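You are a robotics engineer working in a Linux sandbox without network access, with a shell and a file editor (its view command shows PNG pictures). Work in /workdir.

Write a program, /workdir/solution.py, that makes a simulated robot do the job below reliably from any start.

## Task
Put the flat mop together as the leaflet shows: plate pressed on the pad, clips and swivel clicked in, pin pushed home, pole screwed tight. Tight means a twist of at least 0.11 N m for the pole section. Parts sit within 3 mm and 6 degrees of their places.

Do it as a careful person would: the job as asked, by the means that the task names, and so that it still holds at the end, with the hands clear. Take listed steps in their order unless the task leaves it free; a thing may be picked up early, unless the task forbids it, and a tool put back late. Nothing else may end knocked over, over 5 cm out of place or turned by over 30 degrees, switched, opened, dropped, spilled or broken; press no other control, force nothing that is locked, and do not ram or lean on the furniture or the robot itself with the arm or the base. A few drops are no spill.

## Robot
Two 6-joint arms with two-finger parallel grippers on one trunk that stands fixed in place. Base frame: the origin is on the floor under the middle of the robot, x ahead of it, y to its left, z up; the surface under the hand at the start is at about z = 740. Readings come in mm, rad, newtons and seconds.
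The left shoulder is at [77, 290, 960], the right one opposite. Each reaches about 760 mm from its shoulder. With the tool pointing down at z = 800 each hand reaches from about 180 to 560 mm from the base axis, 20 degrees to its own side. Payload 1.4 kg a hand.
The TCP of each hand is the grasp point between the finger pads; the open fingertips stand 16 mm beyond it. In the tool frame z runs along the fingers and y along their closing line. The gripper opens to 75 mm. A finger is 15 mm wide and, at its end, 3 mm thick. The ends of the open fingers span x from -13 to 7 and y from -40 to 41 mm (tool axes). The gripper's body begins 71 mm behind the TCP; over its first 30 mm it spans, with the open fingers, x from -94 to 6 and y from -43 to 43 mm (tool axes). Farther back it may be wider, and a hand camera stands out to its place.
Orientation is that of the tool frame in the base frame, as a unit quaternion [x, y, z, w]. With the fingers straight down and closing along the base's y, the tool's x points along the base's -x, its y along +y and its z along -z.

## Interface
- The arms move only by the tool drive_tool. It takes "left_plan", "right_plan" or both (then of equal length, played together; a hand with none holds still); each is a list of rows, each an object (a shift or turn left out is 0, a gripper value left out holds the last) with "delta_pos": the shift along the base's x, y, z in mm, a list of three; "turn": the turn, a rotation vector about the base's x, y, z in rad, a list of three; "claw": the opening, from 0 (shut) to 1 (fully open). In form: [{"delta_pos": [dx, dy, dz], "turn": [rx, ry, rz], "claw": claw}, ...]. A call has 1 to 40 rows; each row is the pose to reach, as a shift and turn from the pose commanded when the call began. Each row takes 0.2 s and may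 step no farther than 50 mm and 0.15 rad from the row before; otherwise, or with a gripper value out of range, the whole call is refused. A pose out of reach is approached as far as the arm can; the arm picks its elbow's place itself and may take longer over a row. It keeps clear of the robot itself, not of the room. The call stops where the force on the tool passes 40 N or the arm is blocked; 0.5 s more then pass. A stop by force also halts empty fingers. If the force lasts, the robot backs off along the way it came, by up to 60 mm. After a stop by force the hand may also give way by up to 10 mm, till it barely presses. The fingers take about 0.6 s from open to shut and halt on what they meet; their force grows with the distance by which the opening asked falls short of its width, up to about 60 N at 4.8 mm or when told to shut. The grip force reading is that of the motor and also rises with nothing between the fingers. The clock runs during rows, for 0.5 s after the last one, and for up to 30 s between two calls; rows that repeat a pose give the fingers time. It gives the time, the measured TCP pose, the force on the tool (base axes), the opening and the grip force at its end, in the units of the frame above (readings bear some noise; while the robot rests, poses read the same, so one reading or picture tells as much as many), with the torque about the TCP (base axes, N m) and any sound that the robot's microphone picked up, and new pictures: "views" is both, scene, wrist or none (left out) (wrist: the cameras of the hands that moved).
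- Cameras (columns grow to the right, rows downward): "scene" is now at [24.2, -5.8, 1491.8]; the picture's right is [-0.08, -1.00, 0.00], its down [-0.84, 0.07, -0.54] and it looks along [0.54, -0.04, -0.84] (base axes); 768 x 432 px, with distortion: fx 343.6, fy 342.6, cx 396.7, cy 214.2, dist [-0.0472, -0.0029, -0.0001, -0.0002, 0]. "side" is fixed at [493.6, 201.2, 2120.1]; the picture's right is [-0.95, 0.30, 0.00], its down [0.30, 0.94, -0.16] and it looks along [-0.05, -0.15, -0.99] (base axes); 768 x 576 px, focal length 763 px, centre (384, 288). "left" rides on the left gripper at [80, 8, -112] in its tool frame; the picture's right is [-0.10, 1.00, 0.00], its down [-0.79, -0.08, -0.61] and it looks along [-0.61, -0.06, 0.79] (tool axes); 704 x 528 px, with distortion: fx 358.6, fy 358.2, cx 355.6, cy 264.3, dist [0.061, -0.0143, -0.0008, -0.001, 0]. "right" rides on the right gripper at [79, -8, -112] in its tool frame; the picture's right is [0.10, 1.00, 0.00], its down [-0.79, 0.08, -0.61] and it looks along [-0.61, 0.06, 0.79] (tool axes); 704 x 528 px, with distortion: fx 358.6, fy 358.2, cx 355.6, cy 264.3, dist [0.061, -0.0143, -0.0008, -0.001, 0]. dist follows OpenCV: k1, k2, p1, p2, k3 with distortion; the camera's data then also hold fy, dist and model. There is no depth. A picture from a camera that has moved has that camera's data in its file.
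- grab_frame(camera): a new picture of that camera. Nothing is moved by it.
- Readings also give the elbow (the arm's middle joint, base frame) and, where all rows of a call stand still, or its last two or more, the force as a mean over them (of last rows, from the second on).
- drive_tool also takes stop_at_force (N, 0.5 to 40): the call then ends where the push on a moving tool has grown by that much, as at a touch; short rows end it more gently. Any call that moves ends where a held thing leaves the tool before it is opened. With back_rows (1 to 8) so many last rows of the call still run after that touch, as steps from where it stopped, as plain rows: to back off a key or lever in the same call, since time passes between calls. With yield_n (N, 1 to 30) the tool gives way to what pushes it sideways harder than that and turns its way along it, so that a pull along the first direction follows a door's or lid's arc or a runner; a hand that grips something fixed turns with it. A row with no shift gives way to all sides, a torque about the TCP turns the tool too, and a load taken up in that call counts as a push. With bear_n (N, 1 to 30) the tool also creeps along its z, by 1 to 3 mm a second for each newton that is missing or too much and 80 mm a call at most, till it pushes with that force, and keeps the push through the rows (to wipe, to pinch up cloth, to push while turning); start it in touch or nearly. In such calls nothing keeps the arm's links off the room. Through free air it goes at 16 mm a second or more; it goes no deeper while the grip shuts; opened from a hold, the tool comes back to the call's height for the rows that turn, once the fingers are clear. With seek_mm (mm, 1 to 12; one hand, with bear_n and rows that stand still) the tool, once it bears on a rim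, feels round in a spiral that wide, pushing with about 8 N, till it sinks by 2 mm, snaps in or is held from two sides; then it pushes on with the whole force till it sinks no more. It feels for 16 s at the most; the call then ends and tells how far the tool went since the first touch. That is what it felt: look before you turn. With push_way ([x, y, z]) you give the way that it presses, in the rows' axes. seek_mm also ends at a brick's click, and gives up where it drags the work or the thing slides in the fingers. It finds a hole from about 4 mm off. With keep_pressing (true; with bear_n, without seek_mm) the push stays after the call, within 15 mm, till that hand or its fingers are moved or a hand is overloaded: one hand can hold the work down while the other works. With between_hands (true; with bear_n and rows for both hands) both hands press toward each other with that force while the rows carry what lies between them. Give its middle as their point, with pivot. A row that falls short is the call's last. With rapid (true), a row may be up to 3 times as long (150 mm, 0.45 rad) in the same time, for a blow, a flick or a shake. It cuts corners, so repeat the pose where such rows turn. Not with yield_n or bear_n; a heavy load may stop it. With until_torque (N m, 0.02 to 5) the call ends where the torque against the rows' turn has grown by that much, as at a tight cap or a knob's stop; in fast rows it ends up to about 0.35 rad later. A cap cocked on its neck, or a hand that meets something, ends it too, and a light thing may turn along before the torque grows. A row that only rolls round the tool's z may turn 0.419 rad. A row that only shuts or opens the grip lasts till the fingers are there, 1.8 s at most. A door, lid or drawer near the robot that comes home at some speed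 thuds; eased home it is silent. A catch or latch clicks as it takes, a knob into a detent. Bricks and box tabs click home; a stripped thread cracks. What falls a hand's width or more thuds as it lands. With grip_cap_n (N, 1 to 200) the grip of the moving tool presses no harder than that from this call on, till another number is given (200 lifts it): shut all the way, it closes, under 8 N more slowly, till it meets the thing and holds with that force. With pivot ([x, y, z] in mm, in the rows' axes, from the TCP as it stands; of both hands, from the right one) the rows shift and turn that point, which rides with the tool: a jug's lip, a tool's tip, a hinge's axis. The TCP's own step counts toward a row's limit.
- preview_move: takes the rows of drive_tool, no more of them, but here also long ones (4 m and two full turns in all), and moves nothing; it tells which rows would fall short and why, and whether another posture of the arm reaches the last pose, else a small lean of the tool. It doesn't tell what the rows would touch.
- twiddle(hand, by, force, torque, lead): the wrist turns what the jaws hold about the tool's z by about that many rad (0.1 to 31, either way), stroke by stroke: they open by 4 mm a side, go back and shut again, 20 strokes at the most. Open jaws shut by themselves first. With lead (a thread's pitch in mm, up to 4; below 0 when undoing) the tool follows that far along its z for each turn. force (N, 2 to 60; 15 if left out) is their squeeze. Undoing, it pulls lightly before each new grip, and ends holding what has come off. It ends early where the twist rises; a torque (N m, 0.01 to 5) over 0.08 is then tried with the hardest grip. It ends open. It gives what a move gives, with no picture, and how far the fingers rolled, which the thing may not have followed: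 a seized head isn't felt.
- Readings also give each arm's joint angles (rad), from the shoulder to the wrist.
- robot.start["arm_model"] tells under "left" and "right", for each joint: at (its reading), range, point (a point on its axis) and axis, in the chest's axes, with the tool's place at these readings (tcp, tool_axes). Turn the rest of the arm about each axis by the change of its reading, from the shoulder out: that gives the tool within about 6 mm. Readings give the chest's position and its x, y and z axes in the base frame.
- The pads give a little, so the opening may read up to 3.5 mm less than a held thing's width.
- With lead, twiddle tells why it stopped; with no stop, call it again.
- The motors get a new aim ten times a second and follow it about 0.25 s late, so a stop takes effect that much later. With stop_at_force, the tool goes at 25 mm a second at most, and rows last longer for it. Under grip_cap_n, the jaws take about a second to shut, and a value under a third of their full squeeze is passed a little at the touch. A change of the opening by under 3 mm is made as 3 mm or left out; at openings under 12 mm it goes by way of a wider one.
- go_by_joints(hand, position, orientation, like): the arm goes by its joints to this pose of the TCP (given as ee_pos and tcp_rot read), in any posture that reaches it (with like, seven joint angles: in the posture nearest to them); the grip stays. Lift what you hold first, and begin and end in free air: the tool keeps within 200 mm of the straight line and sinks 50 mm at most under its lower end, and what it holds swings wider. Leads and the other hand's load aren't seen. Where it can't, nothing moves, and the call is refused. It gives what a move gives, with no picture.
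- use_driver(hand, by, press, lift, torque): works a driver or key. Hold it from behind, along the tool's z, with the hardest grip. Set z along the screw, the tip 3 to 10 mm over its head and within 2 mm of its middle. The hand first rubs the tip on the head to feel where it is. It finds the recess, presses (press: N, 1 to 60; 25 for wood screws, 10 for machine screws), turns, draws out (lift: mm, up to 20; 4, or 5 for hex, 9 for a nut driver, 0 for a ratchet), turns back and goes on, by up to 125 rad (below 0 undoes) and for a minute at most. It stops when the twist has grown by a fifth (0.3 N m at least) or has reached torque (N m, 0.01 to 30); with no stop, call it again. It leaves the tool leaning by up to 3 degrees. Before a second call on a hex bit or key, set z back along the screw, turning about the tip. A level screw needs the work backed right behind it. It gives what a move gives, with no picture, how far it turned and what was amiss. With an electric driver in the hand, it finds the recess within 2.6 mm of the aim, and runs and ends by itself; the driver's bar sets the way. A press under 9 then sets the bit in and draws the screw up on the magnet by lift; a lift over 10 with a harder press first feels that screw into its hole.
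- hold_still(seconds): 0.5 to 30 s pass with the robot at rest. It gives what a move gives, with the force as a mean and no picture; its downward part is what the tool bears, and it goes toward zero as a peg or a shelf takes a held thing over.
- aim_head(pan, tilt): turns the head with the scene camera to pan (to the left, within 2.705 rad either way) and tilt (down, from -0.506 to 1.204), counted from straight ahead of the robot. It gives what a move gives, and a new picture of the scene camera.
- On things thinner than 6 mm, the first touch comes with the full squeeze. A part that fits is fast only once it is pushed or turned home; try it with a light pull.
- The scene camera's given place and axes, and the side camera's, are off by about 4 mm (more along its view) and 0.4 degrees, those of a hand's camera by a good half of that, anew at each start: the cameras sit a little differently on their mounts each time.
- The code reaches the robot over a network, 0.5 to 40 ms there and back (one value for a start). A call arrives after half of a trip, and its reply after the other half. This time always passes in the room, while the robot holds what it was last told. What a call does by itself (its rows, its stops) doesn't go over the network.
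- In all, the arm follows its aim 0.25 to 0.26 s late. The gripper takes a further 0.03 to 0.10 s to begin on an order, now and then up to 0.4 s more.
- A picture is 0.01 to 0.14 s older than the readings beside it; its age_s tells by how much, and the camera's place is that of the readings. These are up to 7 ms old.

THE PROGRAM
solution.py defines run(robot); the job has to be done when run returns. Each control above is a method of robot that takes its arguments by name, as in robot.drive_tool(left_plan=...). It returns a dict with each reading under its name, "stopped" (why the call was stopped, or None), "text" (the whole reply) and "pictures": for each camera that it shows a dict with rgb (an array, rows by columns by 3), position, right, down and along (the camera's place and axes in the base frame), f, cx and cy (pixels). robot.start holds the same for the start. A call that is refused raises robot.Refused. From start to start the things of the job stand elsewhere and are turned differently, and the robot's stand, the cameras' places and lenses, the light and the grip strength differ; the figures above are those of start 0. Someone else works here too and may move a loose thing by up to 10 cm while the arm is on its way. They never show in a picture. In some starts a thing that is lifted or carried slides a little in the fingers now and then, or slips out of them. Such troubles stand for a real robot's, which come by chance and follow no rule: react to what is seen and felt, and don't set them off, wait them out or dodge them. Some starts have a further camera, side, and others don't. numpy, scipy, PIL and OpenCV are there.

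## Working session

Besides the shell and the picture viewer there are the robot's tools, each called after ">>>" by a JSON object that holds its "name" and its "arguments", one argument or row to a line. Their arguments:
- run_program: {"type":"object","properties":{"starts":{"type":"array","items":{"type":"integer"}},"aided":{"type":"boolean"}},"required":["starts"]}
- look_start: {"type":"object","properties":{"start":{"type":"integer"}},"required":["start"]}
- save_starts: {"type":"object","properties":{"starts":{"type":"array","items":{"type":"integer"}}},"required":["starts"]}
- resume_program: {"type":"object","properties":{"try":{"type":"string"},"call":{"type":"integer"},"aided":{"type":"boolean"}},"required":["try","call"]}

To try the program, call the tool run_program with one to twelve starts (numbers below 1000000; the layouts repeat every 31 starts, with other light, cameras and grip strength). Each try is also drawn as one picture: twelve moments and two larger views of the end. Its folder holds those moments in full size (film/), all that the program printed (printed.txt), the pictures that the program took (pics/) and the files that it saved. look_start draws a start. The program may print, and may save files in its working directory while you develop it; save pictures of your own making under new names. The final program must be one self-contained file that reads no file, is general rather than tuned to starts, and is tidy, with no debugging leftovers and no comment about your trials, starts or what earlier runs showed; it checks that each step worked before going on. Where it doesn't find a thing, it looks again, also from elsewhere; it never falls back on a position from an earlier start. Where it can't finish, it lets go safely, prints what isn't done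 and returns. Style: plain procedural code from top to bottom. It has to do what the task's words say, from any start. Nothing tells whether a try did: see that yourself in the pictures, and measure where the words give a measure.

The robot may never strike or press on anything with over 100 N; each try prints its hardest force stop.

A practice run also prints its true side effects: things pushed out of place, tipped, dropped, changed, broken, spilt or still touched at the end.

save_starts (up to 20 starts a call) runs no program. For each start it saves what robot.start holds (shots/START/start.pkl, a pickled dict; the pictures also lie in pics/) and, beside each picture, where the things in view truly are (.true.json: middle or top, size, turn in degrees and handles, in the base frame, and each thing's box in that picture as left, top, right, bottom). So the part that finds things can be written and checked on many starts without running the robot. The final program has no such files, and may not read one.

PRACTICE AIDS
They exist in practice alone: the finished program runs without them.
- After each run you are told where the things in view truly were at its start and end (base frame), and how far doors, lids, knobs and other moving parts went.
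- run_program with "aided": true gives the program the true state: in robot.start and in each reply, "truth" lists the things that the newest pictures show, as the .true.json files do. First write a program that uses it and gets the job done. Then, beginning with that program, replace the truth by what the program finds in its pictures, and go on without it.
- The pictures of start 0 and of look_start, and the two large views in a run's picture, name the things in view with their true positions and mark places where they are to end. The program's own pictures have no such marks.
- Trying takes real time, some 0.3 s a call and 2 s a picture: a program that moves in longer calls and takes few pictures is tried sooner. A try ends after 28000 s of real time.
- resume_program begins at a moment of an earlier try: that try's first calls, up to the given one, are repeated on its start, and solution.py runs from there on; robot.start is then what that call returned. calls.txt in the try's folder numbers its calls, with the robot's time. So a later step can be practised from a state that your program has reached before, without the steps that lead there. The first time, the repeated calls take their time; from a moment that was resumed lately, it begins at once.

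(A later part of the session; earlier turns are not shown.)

```bash
cd /workdir && cat src/j_steps.py | sed -n 640,930p
```

```text
    if not np.isfinite(costs[hand][0].min()) or not approach(hand, "plate", local, opening):
        raise Trouble(f"the {name} can't be taken where it sticks")
    set_grip(hand, 0.0)
    return hand


def lean_on_pin(hand, seat, rest, force, ramp):
    """Push the held pin while the other hand bears down and against it. Tells whether it is worth pushing harder."""
    goal, mop = S["at"]["plate"] @ seat, inv(S["at"]["pin"]) @ S["at"]["plate"]
    way = goal[:3, 1]
    pressed = press((hand, tool_for(hand, shifted(goal, -short_of("pin", goal)[0] * way)), force * way),
                    (OTHER[hand], rest, -min(HOLD, 10 + 1.5 * force) * UP - min(BRACE, 0.7 * force) * way), ramp=ramp)
    try:
        left, aside = short_of("pin", sight_seat(hand, seat, half_hidden=True))
    except Trouble:
        note('the mop has slid')
        put("plate", S["at"]["pin"] @ mop)
        settle_mop(10, 4)
        return False
    note('press', force, S['force'][hand], S['force'][OTHER[hand]])
    return pressed and left > (15 if force < 15 else 21) and aside < 4


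def push_pin(hand, seat):
    """Put the held pin into its hole and push it about halfway in. Gives the pose of the hand that holds the mop meanwhile."""
    goal = sight_pin(hand, seat)
    way = goal[:3, 1]
    sweep = [leaning(hand, tool_for(hand, shifted(goal, -left * way)), force * way) for left, force in ((60, 0), (30, 0), (14, 0), (22, 20))]
    rest = hold_down(OTHER[hand], plate_hold(OTHER[hand], sweep, goal[:3, 3] - 5 * way, -HOLD * UP - BRACE * way))
    for number in range(4):
        if short_of("pin", goal)[0] > 31 or number:
            goal = insert(hand, seat, goal)
        if number:
            lean_on_pin(hand, seat, rest, 7, 8)
            weave(hand, goal, 7.0, ((2, 2), (3.5, 3.5)))
        for force in range(7 if number else 5, 25, 2):
            if not lean_on_pin(hand, seat, rest, force, 4):
                break
        lean_on_pin(hand, seat, rest, 1, 8)
        goal = S["at"]["plate"] @ seat
        if short_of("pin", goal)[0] < 28.5:
            break
    return rest


def pin_sticks(seat):
    """Count the pin as a part of the mop if it is far enough in its hole to stick there. Tells whether it is."""
    left, aside = short_of("pin", S["at"]["plate"] @ seat)
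    if -8 < left < 28.5 and aside < 9:
        S["seat"]["pin"] = seat @ pose(None, (0, -left, 0))
    return "pin" in S["seat"]


def start_pin():
    """Get the pin so far in that the fingers can span its head and the fork. Once it sticks it is left there, come what may."""
    if "pin" in S["upset"]:
        inspect("pin")
        if any(pin_sticks(seat) for seat in SEATS["pin"]):
            return
    if "pin" in S["seat"]:
        hand, seat = grasp_in_seat("pin", 38.0), pin_seat()[0]
        del S["seat"]["pin"]
        S["load"][hand], S["width"][hand] = ("pin", inv(tool(hand)) @ S["at"]["pin"]), 16
    else:
        hand, seat = bring("pin", SEATS["pin"], 12)
    try:
        rest = push_pin(hand, seat)
    finally:
        if pin_sticks(seat):
            S["load"][hand] = None
    if S["load"][hand]:
        slide(hand, shifted(tool(hand), -15 * S["at"]["pin"][:3, 1]), free=False)
        raise Trouble("the pin doesn't go in")
    let_go(hand)
    lift_off(OTHER[hand], rest)
    settle_mop(2, 0.5)
    dismiss(hand)


def squeeze_pose(seat, left):
    """A hand and a tool pose (in the plate's frame) whose fingers close on the pin's head and the fork's far cheek.

    For the last part of the way they keep beside the hole, where the pin's tip comes out.
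    """
    way, choices = (S["at"]["plate"] @ seat)[:3, 1], []
    for hand, slant, flip in itertools.product(HANDS, np.radians(np.r_[-56:-15:4, 16:57:4]), (0, math.pi)):
        R = spin(1, slant) @ spin(2, flip) @ TOOL_DOWN
        local = pose(seat[:3, :3] @ R, apply(seat, (0, (5 - left) / 2, 0) - R @ (1, 0, 21.3 if left < 18 else 11)))
        T = S["at"]["plate"] @ local
        q, ok = joints_for(hand, np.array([T, shifted(T, -STANDOFF * T[:3, 2]), shifted(T, left / 2 * way)]), 0.05)
        if ok.all() and min(clearance(hand, q[:2], min(75, 58 + left), alone=True).min(),
                            clearance(hand, q[2], 47.0, skip=("pin", "fork"), alone=True)[0]) > 0.5:
            margin = np.minimum(q[0] - Q_LOW, Q_HIGH - q[0])
            choices.append((2 * np.exp(-margin / 0.15).sum() + 4 * abs(abs(slant) - 0.65) + 0.5 * S["rng"].random(), hand, local))
    if not choices:
        lay_ready(END_ON, 1)
        raise Trouble("no room to push the pin home")
    return min(choices, key=lambda choice: choice[0])[1:]


def squeeze_pin():
    """Push the pin on by closing the fingers on its head and the fork. Gives how wide they then stand."""
    seat, left = pin_seat()
    hand, local = squeeze_pose(seat, left)
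    if not approach(hand, "plate", local, min(75, 58 + left)):
        lose_mop()
    for cap in (14, 22, 30, 42):
        set_grip(hand, 0.0, grip_cap_n=cap)
        note('cap', cap, S['opening'][hand], S['sounds'])
    width = S["opening"][hand]
    if width > 44:
        S["seat"]["pin"] = shifted(S["seat"]["pin"], seat[:3, 1] * (left - max(0, width - 46.8)))
    set_grip(hand, min(75, max(62, width + 12)), grip_cap_n=200)
    slide(hand, shifted(tool(hand), -STANDOFF * tool(hand)[:3, 2]))
    settle_mop(6, 1)
    return width


def push_pin_home():
    width = 75.0
    for _ in range(7):
        left = measure_pin() if "pin" in S["seat"] else np.inf
        if left < 3 and 44 < width < 47.8:
            return
        if left > 24:
            start_pin()
        else:
            width = squeeze_pin()
    raise Trouble("the pin isn't home")


def sight_pole(hand, seat):
    """Measure the pole's end against the socket, with the other hand's camera from two sides."""
    for turn, least in ((0.0, 0.5), (0.5, 0.45), (-0.5, 0.4)):
        goal, views = S["at"]["plate"] @ seat, []
        gap = short_of("pole", goal)[0]
        for side, toward in enumerate((spin(2, turn) @ EY * SIDE[hand], spin(2, turn) @ EX)):
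            if watch(hand, apply(goal, (17 + gap / 2) * UP), "pole", toward, (115 + gap, 165 + gap), (20, 35), 35) or (side and not views):
                views.append(dict(onlooker_view(hand), loose=belief(1.5, 0.4)))
        if refit_load(hand, views, range(-16, 17, 4), (0, 17, 34, 51)) > least:
            return sight_seat(hand, seat, [dict(view, loose=belief(5, 1.2)) for view in views[:len(views) - (OTHER[hand] in S["busy"])]])
    raise Trouble("the pole doesn't sit well in the fingers")


def start_pole():
    """Stand the pole in the socket, on its thread; the hand keeps hold of it."""
    hand, seat = bring("pole", SEATS["pole"])
    goal = insert(hand, seat, sight_pole(hand, seat), sight_pole)
    S["seat"]["pole"], S["load"][hand], S["screwing"] = shifted(seat, short_of("pole", goal)[0] * UP), None, hand
    dismiss(hand)


def arc(hand, T, point, angle):
    """The postures in which the tool goes round a point by an angle, as far as it can."""
    q, ok = joints_for(hand, orbit(T, point, np.linspace(0, angle, math.ceil(abs(angle) / 0.06) + 1)), 0.06)
    return q[:np.cumprod(ok).sum()]


def swing(hand, path, force):
    rows = led(hand, path) + [give(hand, q, force) for q in path]
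    send({hand: (np.vstack([timed(hand, rows[:1], 20.0), rows[1:], rows[-1]]), None)}, force.any())


def mop_from_above(T):
    """Where the head's camera has the mop, starting from a pose."""
    mop = body(mop_pieces("pole"), T, belief((8, 8, 3), (0.5, 0.5, 5)))
    return fit([head_view()], [mop], surroundings("plate", *S["seat"]), (5, 5, 5, 4, 3, 2, 2))[0]["T"]


def grasp_pole():
    """Take hold of the pole where it stands in the socket. Gives the hand."""
    inspect("plate")
    costs = goal_costs("pole", [S["at"]["pole"]], 10)
    hand = min(HANDS, key=lambda hand: costs[hand][0].min())
    if not np.isfinite(costs[hand][0].min()) or not approach(hand, "pole", GRASPS["pole"]["T"][costs[hand][0].argmin()], 52.0):
        raise Trouble("the pole can't be taken where it stands")
    set_grip(hand, 0.0)
    return hand


def screw_pole():
    """Turn the pole stroke by stroke, a little at a time, till the twist rises or the mop turns along."""
    hand = S.pop("screwing", None) or grasp_pole()
    T, point = tool(hand), apply(S["at"]["plate"], SEATS["pole"][0][:3, 3])
    T = shifted(T, (point - apply(T, 7 * UP)) * (1, 1, 0))
    seen, twists = mop_from_above(S["at"]["plate"]), [0.0, 0.0]
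    for _ in range(16):
        path = arc(hand, T, point, 2.3)
        if len(path) < 10:
            raise Trouble("no room to turn the pole")
        for k in range(1, len(path), 3):
            swing(hand, path[k:k + 3], -3 * UP)
            twists.append(S["torque"][hand][2])
            note('turn', _, k, twists[-1], S['force'][hand], round(tool(hand)[2, 3], 1), S['sounds'][-1:])
            tight = np.mean(twists[-3:]) > TIGHT
            if tight:
                break
        press((hand, tool(hand), 0 * UP))
        set_grip(hand, 52.0)
        now = mop_from_above(seen)
        moved, seen = twist(now, seen) * (1, 1, 0, 0, 0, 1), now
        note('stroke', _, D(moved), truly('section', 'socket', 'plate'))
        put("plate", nudged(S["at"]["plate"], moved))
        if tight or moved[5] < -0.1:
            break
        T, point = shifted(T, moved[:3]), point + moved[:3]
        swing(hand, arc(hand, T, point, 2.3)[::-2], 0 * UP)
        come_in(hand, T, T[:3, 2])
        set_grip(hand, 0.0)
        if not 16 < S["opening"][hand] < 31:
            raise Trouble("the fingers have missed the pole")
    else:
        raise Trouble("the pole doesn't get tight")
    get_clear(hand, [rise * UP - back * tool(hand)[:3, 2] for back in (60, 42) for rise in (0, 25, -25, 50)])
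    S["seat"]["pole"] = shifted(S["seat"]["pole"], UP * (SEATS["pole"][0] - S["seat"]["pole"])[2, 3])
    settle_mop(5, 2)
    if check_pole() > 2.5:
        raise Trouble("the pole isn't screwed home")


def check_pole():
    """See that the pole stands in the socket. Gives how far it is from home."""
    off = look_in_seat("pole", 35 * UP)
    if off is None:
        unseat("pole", ("pole stood in the socket",))
    S["seat"]["pole"] = shifted(S["seat"]["pole"], off[2] * UP)
    put("plate", S["at"]["plate"])
    return (S["seat"]["pole"] - SEATS["pole"][0])[2, 3]


TIGHT = 0.16
STEPS = {"things found": prepare, "plate pressed on the pad": lay_plate, "first clip clicked in": lambda: click_in("clip1"),
         "second clip clicked in": lambda: click_in("clip2"), "fork clicked in": lambda: click_in("fork"),
         "socket set in the fork": set_socket, "pin pushed home": push_pin_home, "pole stood in the socket": start_pole,
         "pole screwed tight": screw_pole}


def withdraw():
    """Get both hands out of the work, with nothing left in them, and park them."""
    S["busy"].clear()
    S.pop("screwing", None)
    for hand in sorted(HANDS, key=lambda hand: S["load"][hand] is not None):
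        back_off(hand)
    for hand in HANDS:
        park(hand)


def recover():
    withdraw()
    if "things found" in S["done"]:
        look_round(0.35)
    if S["seat"] and "plate" in S["upset"]:
        inspect("plate")
    if "socket" in S["seat"] and "pin" not in S["seat"]:
        check_socket()
    if "pole" in S["seat"]:
        check_pole()


# A picture that makes no sense may also end in a numerical error; that is met like any other trouble.
MISHAPS = (Trouble, ArithmeticError, LookupError, ValueError, cv2.error)


def run(robot):
    begin(robot)
    failures, trouble = dict.fromkeys(STEPS, 0), None
    for _ in range(50):
        step = next((step for step in STEPS if step not in S["done"]), None)
        if step is None or failures[step] >= 8:
            break
        try:
            if trouble:
                recover()
            note('STEP', step)
            STEPS[step]()
            S["done"].add(step)
            S["busy"].clear()
            trouble = None
        except MISHAPS as mishap:
            note('TROUBLE', mishap, '' if isinstance(mishap, Trouble) else traceback.format_exc())
            failures[step] += 1
            trouble = mishap
    for _ in range(3):
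        try:
            withdraw()
            break
        except MISHAPS as mishap:
            print("The hands aren't clear yet:", mishap)
    missing = [step for step in STEPS if step not in S["done"]]
    print(f"Not done: {', '.join(missing)}. Last trouble: {trouble}." if missing else "The mop is put together.")
```

```bash
cd /workdir && cat src/i_handle.py
```

```text
# ---------------------------------------------------------------- taking, carrying and setting down


def about(offset, prior):
    """A belief about a point at this offset from a thing's origin, as a belief about the thing."""
    lever = np.eye(6)
    lever[:3, 3:] = -skew(offset)
    return lever.T @ prior @ lever


def grip_prior(hand, name):
    """How surely a held thing sits where it is thought to: it turns about the fingertips."""
    return about((apply(tool(hand), 7 * UP) - S["at"][name][:3, 3]) * (name != "plate"),
                 belief((1.5, 0.7, 1.5), (3, 3, 3) if name in ("socket", "pole") else (1.2, 3, 1.2), tool(hand)[:3, :3]))


def held_body(hand):
    name = S["load"][hand][0]
    return body(mop_pieces() if name == "plate" else [(form_of(name), np.eye(4))], S["at"][name], grip_prior(hand, name))


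def note_grip(hand, T):
    S["load"][hand] = (S["load"][hand][0], inv(tool(hand)) @ T)
    put(S["load"][hand][0], T)


def holds(hand):
    return -5 < S["opening"][hand] - S["width"][hand] < 2.5


def check_grip(hand):
    if not holds(hand):
        raise Trouble(f"the {hand} hand doesn't hold the {kind_of(S['load'][hand][0])}")


def fit_load(hand, views):
    """Fit a held part; if it doesn't sit as it did, also from where it may have slid or turned to."""
    name, held = S["load"][hand][0], held_body(hand)
    others = surroundings(name, *(S["seat"] if name == "plate" else ()))
    result = fit([dict(view) for view in views], [held], others, (14, 10, 7, 5, 3, 2, 2))[0]
    if doubtful(result, held["T"], 0.55):
        starts = [shifted(held["T"], -slid * UP) for slid in (-6, 5, 10, 16)]
        starts += [nudged(held["T"], d) for d in S["rng"].multivariate_normal(np.zeros(6), 8 * np.linalg.inv(held["prior"]), 8)]
        for start in starts:
            again = fit([dict(view) for view in views], [dict(held, prior=held["prior"] / 16, start=start)], others, (20, 14, 10, 7, 5, 3, 2, 2))[0]
            result = again if again["evidence"] > result["evidence"] + 0.1 * again["count"] + 1 else result
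    note('load', name, round(result['score'], 2), round(result['count']), D(twist(inv(tool(hand)) @ result['T'], S['load'][hand][1])))
    return result


def doubtful(result, expected, least):
    d = twist(result["T"], expected)
    return result["score"] < least or np.linalg.norm(d[:3]) > 3 or np.linalg.norm(d[3:]) > 0.05


def check_load(hand):
    """See how a part sits in the fingers. Of the pole, the hand's own camera sees only the bare tube."""
    check_grip(hand)
    name = S["load"][hand][0]
    if name != "pole" and not behind_shelf(hand, tool(hand)[None], S["at"][name][:3, 3])[0]:
        result = fit_load(hand, [hand_view(hand)])
        if result["score"] < 0.3:
            raise Trouble(f"the {kind_of(name)} doesn't sit well in the fingers")
        note_grip(hand, result["T"])


def approach(hand, name, G, opening):
    """Bring the open fingers to a pose on a thing, looking at it on the way. Tells whether it lay as it had seemed to."""
    T, bias = S["at"][name] @ G, np.zeros(6)
    travel(hand, posture(hand, shifted(T, -STANDOFF * T[:3, 2])), opening)
    for standoff in (0.0,) if name == "pole" else (16.0, 0.0):
        hidden = behind_shelf(hand, tool(hand)[None], S["at"][name][:3, 3])[0]
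        result = {"T": S["at"][name]} if hidden else spot(hand_view(hand), name)
        d = twist(result["T"] @ G, T) if result else np.full(6, np.inf)
        if np.linalg.norm(d[:3]) > 14 or np.linalg.norm(d[3:]) > 0.2:
            S["seen"].discard(name)
            if kind_of(name) in RESTS and name not in S["seat"]:
                S["upset"].add(name)
            slide(hand, shifted(T, -STANDOFF * T[:3, 2]))
            return False
        put(name, result["T"])
        T = result["T"] @ G
        lowest = apply(T, [(x, y * (opening - SPARE) / 2, 15) for x in (-4.6, 6.6) for y in (-1, 1)])[:, 2].min()
        T = shifted(T, UP * max(0, floor_under(name, result["T"]) + 2.5 - lowest))
        bias += come_in(hand, shifted(T, -standoff * T[:3, 2]), T[:3, 2], 0, bias) / (1.3 if standoff else 2.0)
    if miss(hand, T) > 2.0:
        come_in(hand, T, T[:3, 2], 0, bias)
    note('at grasp', D(twist(tool(hand), T)))
    return True


def take_hold(hand, name, grasp):
    """Take hold of a part. Tells whether it lay as it had seemed to."""
    G, width = (GRASPS[kind_of(name)][key][grasp] for key in ("T", "width"))
    if not approach(hand, name, G, open_for(width)):
        return False
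    set_grip(hand, 0.0)
    held = inv(tool(hand)) @ S["at"][name]
    held[1, 3] -= (held @ G)[1, 3]
    S["load"][hand], S["width"][hand] = (name, held), width
    S["seen"].discard(name)
    check_grip(hand)
    return True


def take(hand, name, grasp):
    """Pick a part up. Tells whether it lay as it had seemed to."""
    if not take_hold(hand, name, grasp):
        return False
    slide(hand, shifted(tool(hand), UP * (36 + POLE_SLIDE if name == "pole" else 22)), free=False)
    check_load(hand)
    return True


def tool_for(hand, place):
    return place @ inv(S["load"][hand][1])


def carry(hand, place):
    """Bring the held part to a place in the air, and see whether it still sits in the fingers as it did."""
    for _ in range(2):
        travel(hand, posture(hand, tool_for(hand, place)))
        check_load(hand)
        if miss(hand, tool_for(hand, place)) < 10:
            break


def let_go(hand):
    """Open the fingers without dragging the part and back the hand off."""
    load, S["load"][hand] = S["load"][hand], None
    if load and load[0] == "plate":
        settle_mop(5, 2)
    set_grip(hand, min(75.0, S["opening"][hand] + 18))
    get_clear(hand, [-STANDOFF * tool(hand)[:3, 2], -25 * tool(hand)[:3, 2], 30 * UP])


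def set_down(hand, place):
    name = S["load"][hand][0]
    carry(hand, shifted(place, 22 * UP))
    come_in(hand, tool_for(hand, place), -UP, 3.0)
    note('set down', name, D(twist(S['at'][name], place)))
    let_go(hand)
    put(name, resting(name, place[:3, :3], apply(S["at"][name], middle_of(name))) if name != "plate" else S["at"][name])
    S["seen"].add(name)
    T, result = S["at"][name], spot(hand_view(hand), name)
    if not result or (name != "plate" and np.linalg.norm(twist(result["T"], T) * (1, 1, 1, 60, 60, 20)) > 14):
        S["upset"].add(name)
        S["seen"].discard(name)


def fetch(name, goals, depth=STANDOFF):
    """Take a part so that it can go to one of its goals, setting it down to take it anew if need be."""
    for _ in range(8):
        if name not in S["seen"]:
            inspect(name)
        hand, grasp, place, last = plan(name, goals(), depth)
        note('plan', name, hand, 'final' if last else 'relay', GRASPS[kind_of(name)]['width'][grasp], 'tilts', np.degrees([tool_tilts(name, S['at'][name])[grasp], tool_tilts(name, place)[grasp]]), place[:3, 3])
        if take(hand, name, grasp):
            if last:
                return hand, place
            set_down(hand, place)
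    raise Trouble(f"no good grasp on the {kind_of(name)}")


def move_aside(name):
    inspect(name)
    here, good = pick_costs(name)
    cost, hand, grasp, place = cheapest(here, by_relay(name, {}, [np.eye(3)], good))
    if not np.isfinite(cost):
        cost, hand, grasp, place = cheapest(here, by_relay(name, {}, rests_of(name), good))
    if not np.isfinite(cost) or not take(hand, name, grasp):
        raise Trouble(f"the {kind_of(name)} can't be moved aside")
    set_down(hand, place)


def put_away(hand):
    """Lay down what a hand holds at a free place: the pole on its side, other things turned as they are."""
    name, T = S["load"][hand][0], S["at"][S["load"][hand][0]]
    R = T[:3, :3]
    if name == "pole":
        up = unit(np.cross(T[:3, 2], tool(hand)[:3, 1]))
        R = frame(-up * np.sign(up @ tool(hand)[:3, 2]), T[:3, 2]).T @ R
    if name == "plate":
        places = plate_places(heading(T) + np.array([-0.3, 0, 0.3]), lambda points: np.linalg.norm(points - T[:3, 3], axis=1) / 100)[0]
    else:
        places = [resting(name, spin(2, a) @ R, point) for point, _ in free_spots(name) for a in sorted(np.arange(-3, 3.2, 0.4), key=abs)]
    for place in places:
        q, ok = joints_for(hand, tool_for(hand, shifted(place, np.outer((2, 30), UP))), 0.1)
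        if (ok.all() and clearance(hand, q, open_for(S["width"][hand]), skip=(name,), alone=True).min() > 0
                and clearance(hand, q, 0.0, S["load"][hand], floor=TABLE - 30, alone=True).min() > 8
                and table_margin(apply(place, corners_of(name))).min() > (40 if name == "pole" else 0)):
            travel(hand, q[1])
            break
    else:
        place = resting(name, T[:3, :3], apply(T, middle_of(name)))
    if straight(hand, tool(hand), tool_for(hand, place), 4.0) is not None:
        slide(hand, tool_for(hand, place), 4.0, free=False)
    let_go(hand)


def get_clear(hand, shifts):
    """Make the first of these shifts that the arm can make."""
    for shift in shifts:
        if straight(hand, tool(hand), shifted(tool(hand), shift), 10.0) is not None:
            return slide(hand, shifted(tool(hand), shift), free=False)


def back_off(hand):
    """Get a hand out of the work after a trouble; what it has lost or can't use is left to be found anew."""
    if parked(hand):
        return
    press((hand, tool(hand), 0 * UP), ramp=8)
    inward = unit((arm_base(hand) - tool(hand)[:3, 3]) * (1, 1, 0))
    if S["load"][hand]:
        name = S["load"][hand][0]
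        S["upset"].add(name)
        if holds(hand):
            get_clear(hand, [32 * UP, 20 * UP, 28 * UP + 15 * inward, 28 * UP - 15 * inward])
            put_away(hand)
        S["load"][hand] = None
        if name == "plate":
            settle_mop(30, 10)
        else:
            put(name, resting(name, rest_like(name, S["at"][name]), apply(S["at"][name], middle_of(name))))
    set_grip(hand, min(75.0, S["opening"][hand] + 18 * (S["opening"][hand] > 3)), grip_cap_n=200)
    get_clear(hand, [40 * unit(way) for way in (-tool(hand)[:3, 2], UP, UP + inward, UP - inward, inward, -inward)])
```

```bash
cd /workdir && cat src/g_find.py
```

```text
# ---------------------------------------------------------------- close looks and calibration
# Every close look at the resting plate refines the arms' calibration (a Kalman filter whose last three
# states are the plate's shift and turn on the table).

JOINT_NOISE = np.radians([0.2, 0.15, 0.15, 0.25, 0.2, 0.2])


def mop_pieces(*without):
    return [(FORMS["plate"], np.eye(4))] + [(form_of(name), seat) for name, seat in S["seat"].items() if name not in ("pad", *without)]


def plate_may_have_moved(mm, degrees):
    S["P"][28:, 28:] += np.diag([mm, mm, math.radians(degrees)]) ** 2


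def plate_height():
    on_pad = "pad" in S["seat"] or (not holder_of("plate") and support_at(S["at"]["plate"][:3, 3], "plate") > TABLE)
    return TABLE + PAD_TOP * on_pad


def settle_mop(mm, degrees):
    """Note that the plate rests again, within so much of where it is thought to."""
    put("plate", level(S["at"]["plate"], plate_height()))
    plate_may_have_moved(mm, degrees)


def plate_error(hand, seen, x):
    """The twist from where the plate should lie to where a camera's sight of it puts it, and its slope in the states."""
    def error(x):
        lying = nudged(level(S["at"]["plate"], plate_height()), np.r_[x[28:30], 0, 0, 0, x[30]])
        return twist(tool_at(hand, S["q"][hand], x) @ S["mount"][hand] @ seen, lying)

    at = error(x)
    return at, np.array([error(x + 1e-5 * step) - at for step in np.eye(len(x))]).T / 1e-5


def arm_noise(hand, point):
    J = jacobian(hand, S["q"][hand])
    J[:3] -= skew(point - tool(hand)[:3, 3]) @ J[3:]
    return J @ np.diag(JOINT_NOISE ** 2) @ J.T + np.linalg.inv(belief(0.5, 0.1))


def sight_plate(view):
    """Fit the resting plate in a hand's view and learn from it. Gives the fit, in the frame of the corrected view."""
    hand, expected = view["hand"], S["at"]["plate"]
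    H = plate_error(hand, inv(view["T"]) @ expected, S["x"])[1]
    noise = arm_noise(hand, expected[:3, 3])
    cov, best = H @ S["P"] @ H.T + 2 * noise, None
    wide = np.sqrt(np.trace(cov[:3, :3])) > 8
    for attempt in range(8 if wide else 3):
        start = nudged(expected, S["rng"].multivariate_normal(np.zeros(6), cov) * min(attempt, 0.6))
        result = fit([view], [body(mop_pieces(), expected, np.linalg.inv(cov), start)], surroundings("plate", *S["seat"]),
                     (40, 28, 20, 14, 10, 7, 5, 3, 2, 2) if wide or attempt else (12, 8, 5, 3, 2, 2))[0]
        best = result if best is None or result["score"] > best["score"] else best
        if best["score"] > 0.72:
            break
    if best["score"] < 0.45 or best["count"] < 40:
        return None
    seen, x = inv(view["T"]) @ best["T"], S["x"]
    repeats = sum(np.abs(q - S["q"][hand]).max() < 0.2 for q in S["used"].setdefault(hand, []))
    noise = (noise + 0.4 * np.linalg.inv(best["info"] + belief(100, 30))) * (1 + repeats) ** 2
    for _ in range(3):
        error, H = plate_error(hand, seen, x)
        error = error + H @ (S["x"] - x)
        spread = H @ S["P"] @ H.T + noise
        K = S["P"] @ H.T @ np.linalg.inv(spread)
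        x = S["x"] - K @ error
    best["surprise"] = error @ np.linalg.solve(spread, error) + 40 * (bool(S["done"]) and abs(error[2]) > 6.5)
    if best["surprise"] < 40:
        S["used"][hand].append(S["q"][hand])
        put("plate", nudged(level(expected, plate_height()), np.r_[x[28:30], 0, 0, 0, x[30]]))
        S["x"], S["P"] = np.r_[x[:28], 0, 0, 0], S["P"] - K @ H @ S["P"]
        view["T"] = tool(hand) @ S["mount"][hand]
    return dict(best, T=view["T"] @ seen)


def viewpoint(hand, point, name, distance=(190, 260), roll=None, avoid=(), slope=(50, 88), room=22, toward=None):
    """A clear posture from which a hand's camera sees a point, unlike the sight lines in `avoid`."""
    rng, n = S["rng"], 900
    down, azimuth = np.radians(rng.uniform(*slope, n)), rng.uniform(-math.pi, math.pi, n)
    sight = np.column_stack([np.cos(down) * np.cos(azimuth), np.cos(down) * np.sin(azimuth), -np.sin(down)])
    far = rng.uniform(distance[0], distance[1] + 150, n)
    R = spin(2, azimuth) @ spin(1, down + math.pi / 2) @ spin(2, rng.uniform(-math.pi, math.pi, n)) @ spin(0, -0.22)
    T = pose(R, point - sight * far[:, None]) @ inv(S["mount"][hand])
    q, ok = joints_for(hand, T, 0.12)
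    cost = np.maximum(0, far - distance[1]) / 40 + 2 * np.abs(down - math.radians(sum(slope) / 2))
    cost += 0.4 * np.abs(q - S["q"][hand])[:, 3:].sum(1) if roll is None else 3 * np.abs(q[:, 5] - roll)
    if toward is not None:
        cost += 5 * (1 - np.cos(azimuth - math.atan2(toward[1], toward[0])))
    for line in avoid:
        cost += 4 * np.maximum(0, sight @ line - 0.8) / 0.2
    best = np.flatnonzero(ok)[np.argsort(cost[ok])][:120]
    if len(best):
        best = best[clearance(hand, q[best], 75, floor=TABLE + 15, alone=OTHER[hand] not in S["busy"]) > room]
    blockers = [(form, U) for form, U in surroundings(name, "pad", "plate")] + [({"solids": [SHELF]}, np.eye(4))]
    for k in best:
        eye = point - sight[k] * far[k]
        if not any(crosses(form["solids"], apply(inv(U), eye), apply(inv(U), point)[None], 6, 0.8)[0] for form, U in blockers):
            return q[k], sight[k]
    return None, None


def align_camera(hand, views):
    """Correct where a hand's camera sits, by how it sees the open fingers."""
    fits = [fit_one(dict(view, T=S["mount"][hand], free=np.ones_like(view["free"])), finger_edges(hand), np.eye(4),
                    belief(2.2, 0.25), reaches=(14, 14, 10, 7, 5, 3, 2, 2)) for view in views]
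    best = max(fits, key=lambda result: result["score"])
    if best["score"] > 0.55:
        S["mount"][hand] = inv(best["T"]) @ S["mount"][hand]


def calibrate(hand):
    """Look at the plate from three postures to learn how this arm differs from its readings."""
    learnt, lines, shots = 0, [], []
    for roll in (-1.2, 0.0, 1.2, -0.6, 0.6):
        q, line = viewpoint(hand, S["at"]["plate"][:3, 3], "plate", (240, 320), roll, lines, (40, 85), 40)
        if q is not None and learnt < 3:
            travel(hand, q, 75.0)
            lines.append(line)
            shots.append(hand_view(hand))
            if len(shots) == 1:
                mount = S["mount"][hand]
            S["mount"][hand] = mount
            align_camera(hand, shots)
            shots[-1]["T"] = tool(hand) @ S["mount"][hand]
            result = spot_plate(shots[-1])
            learnt += result is not None
            note(hand, 'calibrate', result and (round(result['score'], 2), round(result['surprise'], 1)))
    if learnt < 2:
        raise Trouble(f"the {hand} camera doesn't find the plate")


def plate_lies_flat():
    return abs(S["at"]["plate"][2, 3] - plate_height()) < 4 and S["at"]["plate"][2, 2] > math.cos(0.03)


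def leaning_plate(view, T):
    """Fit the plate where it lies on other things."""
    prior = belief((10, 10, 8), (6, 3, 4), T[:3, :3])
    starts = [T] + [nudged(T, S["rng"].multivariate_normal(np.zeros(6), 0.5 * np.linalg.inv(prior))) for _ in range(5)]
    best = max((fit([view], [body(mop_pieces(), T, prior, start)], surroundings("plate", *S["seat"]), (20, 14, 10, 7, 5, 3, 2, 2))[0]
                for start in starts), key=lambda result: result["score"])
    note('leaning plate', round(best['score'], 2), round(best['count']), best['T'][2])
    if best["score"] < 0.55 or best["count"] < 40:
        return None
    put("plate", best["T"])
    return best


def spot_plate(view):
    """Find the resting plate in a hand's view, also if it has been moved or leans on something."""
    before = S["at"]["plate"]
    result = sight_plate(view) if plate_lies_flat() else leaning_plate(view, before)
    if result is not None and result.get("surprise", 0) < 40:
        return result
    found = result or search(view, "plate", before[:3, 3], 200, apart=S["seat"])
    if not found or found.get("match", 1) < 0.25:
        return None
    put("plate", nearest_twin("plate", found["T"], before))
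    settle_mop(30, 10)
    T, result = S["at"]["plate"], sight_plate(view)
    if result is None or result["surprise"] >= 40:
        result = leaning_plate(view, shifted(T, 6 * UP))
    if result is None:
        put("plate", before)
    return result


def spot(view, name):
    """Find a resting thing in a hand's view, first where it was and then round there, and note its place."""
    if name == "plate":
        return spot_plate(view)
    T, result = S["at"][name], None
    if name in S["seen"] or name in ("pad", "holder", "pole"):
        result = fit_one(view, form_of(name), T, belief((5, 5, 2), (1, 1, 5)), surroundings(name), (14, 10, 7, 5, 3, 2, 2))
    if result is None or result["score"] < 0.62:
        found = search(view, name, apply(T, middle_of(name)), 160, [rest_like(name, T)])
        if found and found["match"] > 0.25 and (result is None or found["score"] > result["score"] + 0.08):
            result = dict(found, T=nearest_twin(name, found["T"], T))
    note('spot', name, result and (round(result['score'], 2), round(result['count']), round(result.get('match', 9), 2), twist(result['T'], T) * (1, 1, 1, 57, 57, 57)))
    if result is None or result["score"] < 0.4 or result["count"] < 15:
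        return None
    put(name, result["T"])
    S["seen"].add(name)
    return result


def hands_by_distance(point):
    return sorted(HANDS, key=lambda hand: np.linalg.norm((point - arm_base(hand))[:2]))


def close_view(name, point, distance, slope, lines, toward=None):
    """A hand's view of a point from another side than the sight lines so far, or None."""
    for hand in hands_by_distance(point):
        q, line = viewpoint(hand, point, name, distance, avoid=lines, slope=slope, toward=toward)
        if q is not None:
            travel(hand, q, 75.0)
            lines.append(line)
            return hand_view(hand)
    return None


def glance(name):
    """Look at a resting thing from close by, from another side if need be. Tells whether it is there."""
    lines = []
    for _ in range(3):
        view = close_view(name, apply(S["at"][name], middle_of(name)), (190, 240) if name in SMALL_PARTS else (280, 340),
                          (30, 60) if name in ("socket", "pole") else (50, 85), lines)
        if view and spot(view, name):
            return True
    return False


def inspect(name):
    """Make sure how a thing lies. If it isn't where it was, the head looks for it, and then the hands do."""
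    last = S["at"][name]
    for stage in range(4):
        if stage == 1:
            look_round(0.0)
        elif stage > 1:
            hunt(name)
        if examine(name) if name in S["upset"] and kind_of(name) in RESTS else glance(name):
            S["upset"].discard(name)
            return
        S["upset"].add(name)
        put(name, last)
    raise Trouble(f"the {kind_of(name)} can't be found")


def examine(name):
    """Tell from three sides how a thing lies that has fallen or been knocked. Tells whether it is there."""
    point, lines = apply(S["at"][name], middle_of(name)), []
    views = [close_view(name, point, (280, 340) if name == "pole" else (180, 240), slope, lines) for slope in ((55, 80), (32, 52), (32, 52))]
    views = [view for view in views if view]
    masks, best = [own_pixels(view, name) for view in views], None
    starts = [T for rest in rests_of(name) for view in views for _, T, _ in candidates(view, name, point, 70, [rest])[:2]] + [S["at"][name]]
    if name == "pole":
        starts += [T @ pose(spin(0, math.pi), 2 * middle_of(name)) for T in starts if T[2, 2] < 0.9]
    for T in starts:
        for lean in (1.5, 14):
            loose = [dict(view, loose=belief(1.5, 0.2)) for view in views]
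            result = fit(loose, [body([(form_of(name), np.eye(4))], T, belief((10, 10, 2 + lean / 2), (lean, lean, 12)))],
                         surroundings(name), (20, 14, 10, 7, 5, 3, 2, 2))[0]
            cover = np.mean([overlap(view, name, result["T"], *mask) for view, mask in zip(loose, masks)])
            sunk = TABLE + foot_of(name, result["T"][:3, :3]) - result["T"][2, 3]
            result.update(cover=cover, merit=result["score"] + 1.5 * cover - 0.06 * (lean > 2) - 0.08 * max(0, sunk - 2.5))
            best = result if best is None or result["merit"] > best["merit"] else best
    note('examine', name, len(views), best and (round(best['score'], 2), round(best['cover'], 2), best['T'][2, :3], apply(best['T'], middle_of(name))), truly(kind_of(name)))
    if best is None or best["score"] < (0.3 if best["cover"] > 0.3 else 0.55):
        return False
    put(name, best["T"])
    S["seen"].add(name)
    return True


def hunt(name):
    """Search the table with the hands' cameras for a thing that the head's camera doesn't find."""
    overview, near = S["overview"], S["at"][name][:3, 3] if name in S["at"] else None
    grid = np.array([(x, y, TABLE + 25) for x in range(160, 721, 20) for y in range(-600, 601, 20)], float)
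    grid = grid[table_margin(grid) > 0]
    uv = np.clip(project(overview, grid).round().astype(int), 0, np.array(overview["free"].shape[::-1]) - 1)
    hidden = (silhouette(overview, TALL, 3) | (overview["free"] == 0))[uv[:, 1], uv[:, 0]]
    chance = 0.02 + hidden * (grid[:, 0] < 660) + (0 if near is None else 4 * np.exp(-(np.linalg.norm(grid - near, axis=1) / 120) ** 2))
    chance *= gaps(grid[:, None], np.zeros(1), obstacles((name,)), 45.0) > 0
    covered = np.linalg.norm(grid[:, None] - grid, axis=2) < 110
    for _ in range(20):
        point = grid[(covered @ chance).argmax()]
        chance *= np.where(np.linalg.norm(grid - point, axis=1) < 110, 0.05, 1)
        hand = hands_by_distance(point)[0]
        q, _ = viewpoint(hand, point, name, (280, 340), slope=(45, 88))
        if q is not None:
            travel(hand, q, 75.0)
            found = search(hand_view(hand), name, apart=S["seat"] if name == "plate" else ())
            note('hunt', name, point, found and (round(found['match'], 2), round(found['score'], 2)))
            if found and found["match"] > 0.4 and found["score"] > 0.35:
                put(name, found["T"])
                return
    raise Trouble(f"the {kind_of(name)} can't be found")


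def look_round(least):
    """Park both arms and find the loose things anew with the head's camera; what it doesn't see well keeps its place."""
    for hand in HANDS:
        park(hand)
    before = dict(S["at"])
    names = [name for name in THINGS if name not in S["seat"] and (name != "plate" or not S["seat"] or name in S["upset"])]
    matches = survey(head_view(), names)
    note('look round', {name: round(matches.get(name, 0), 2) for name in names}, S['upset'])
    for name in (name for name in names if name in before):
        T = S["at"].get(name)
        moved = 0 if T is None else np.linalg.norm(apply(T, middle_of(name)) - apply(before[name], middle_of(name)))
        if T is None or matches[name] < (least + 0.25 * (moved > 200) if name in S["upset"] else 0.5 if moved > 16 else np.inf):
            put(name, before[name])
        elif name == "plate":
            put(name, nearest_twin(name, T, before[name]))
        elif rest_like(name, before[name]) is not rest_like(name, T):
            S["upset"].add(name)
    if S["at"]["plate"] is not before["plate"]:
        settle_mop(10, 2)
    S["seen"].clear()


SMALL_PARTS = ("socket", "pin", "fork", "clip1", "clip2")
PARTS = ("plate", "pad", "pole", "socket", "pin", "fork", "clip1", "clip2")
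THINGS = ("leaflet", "plate", "pad", "holder", "pole", "socket", "pin", "fork", "clip1", "clip2")
```

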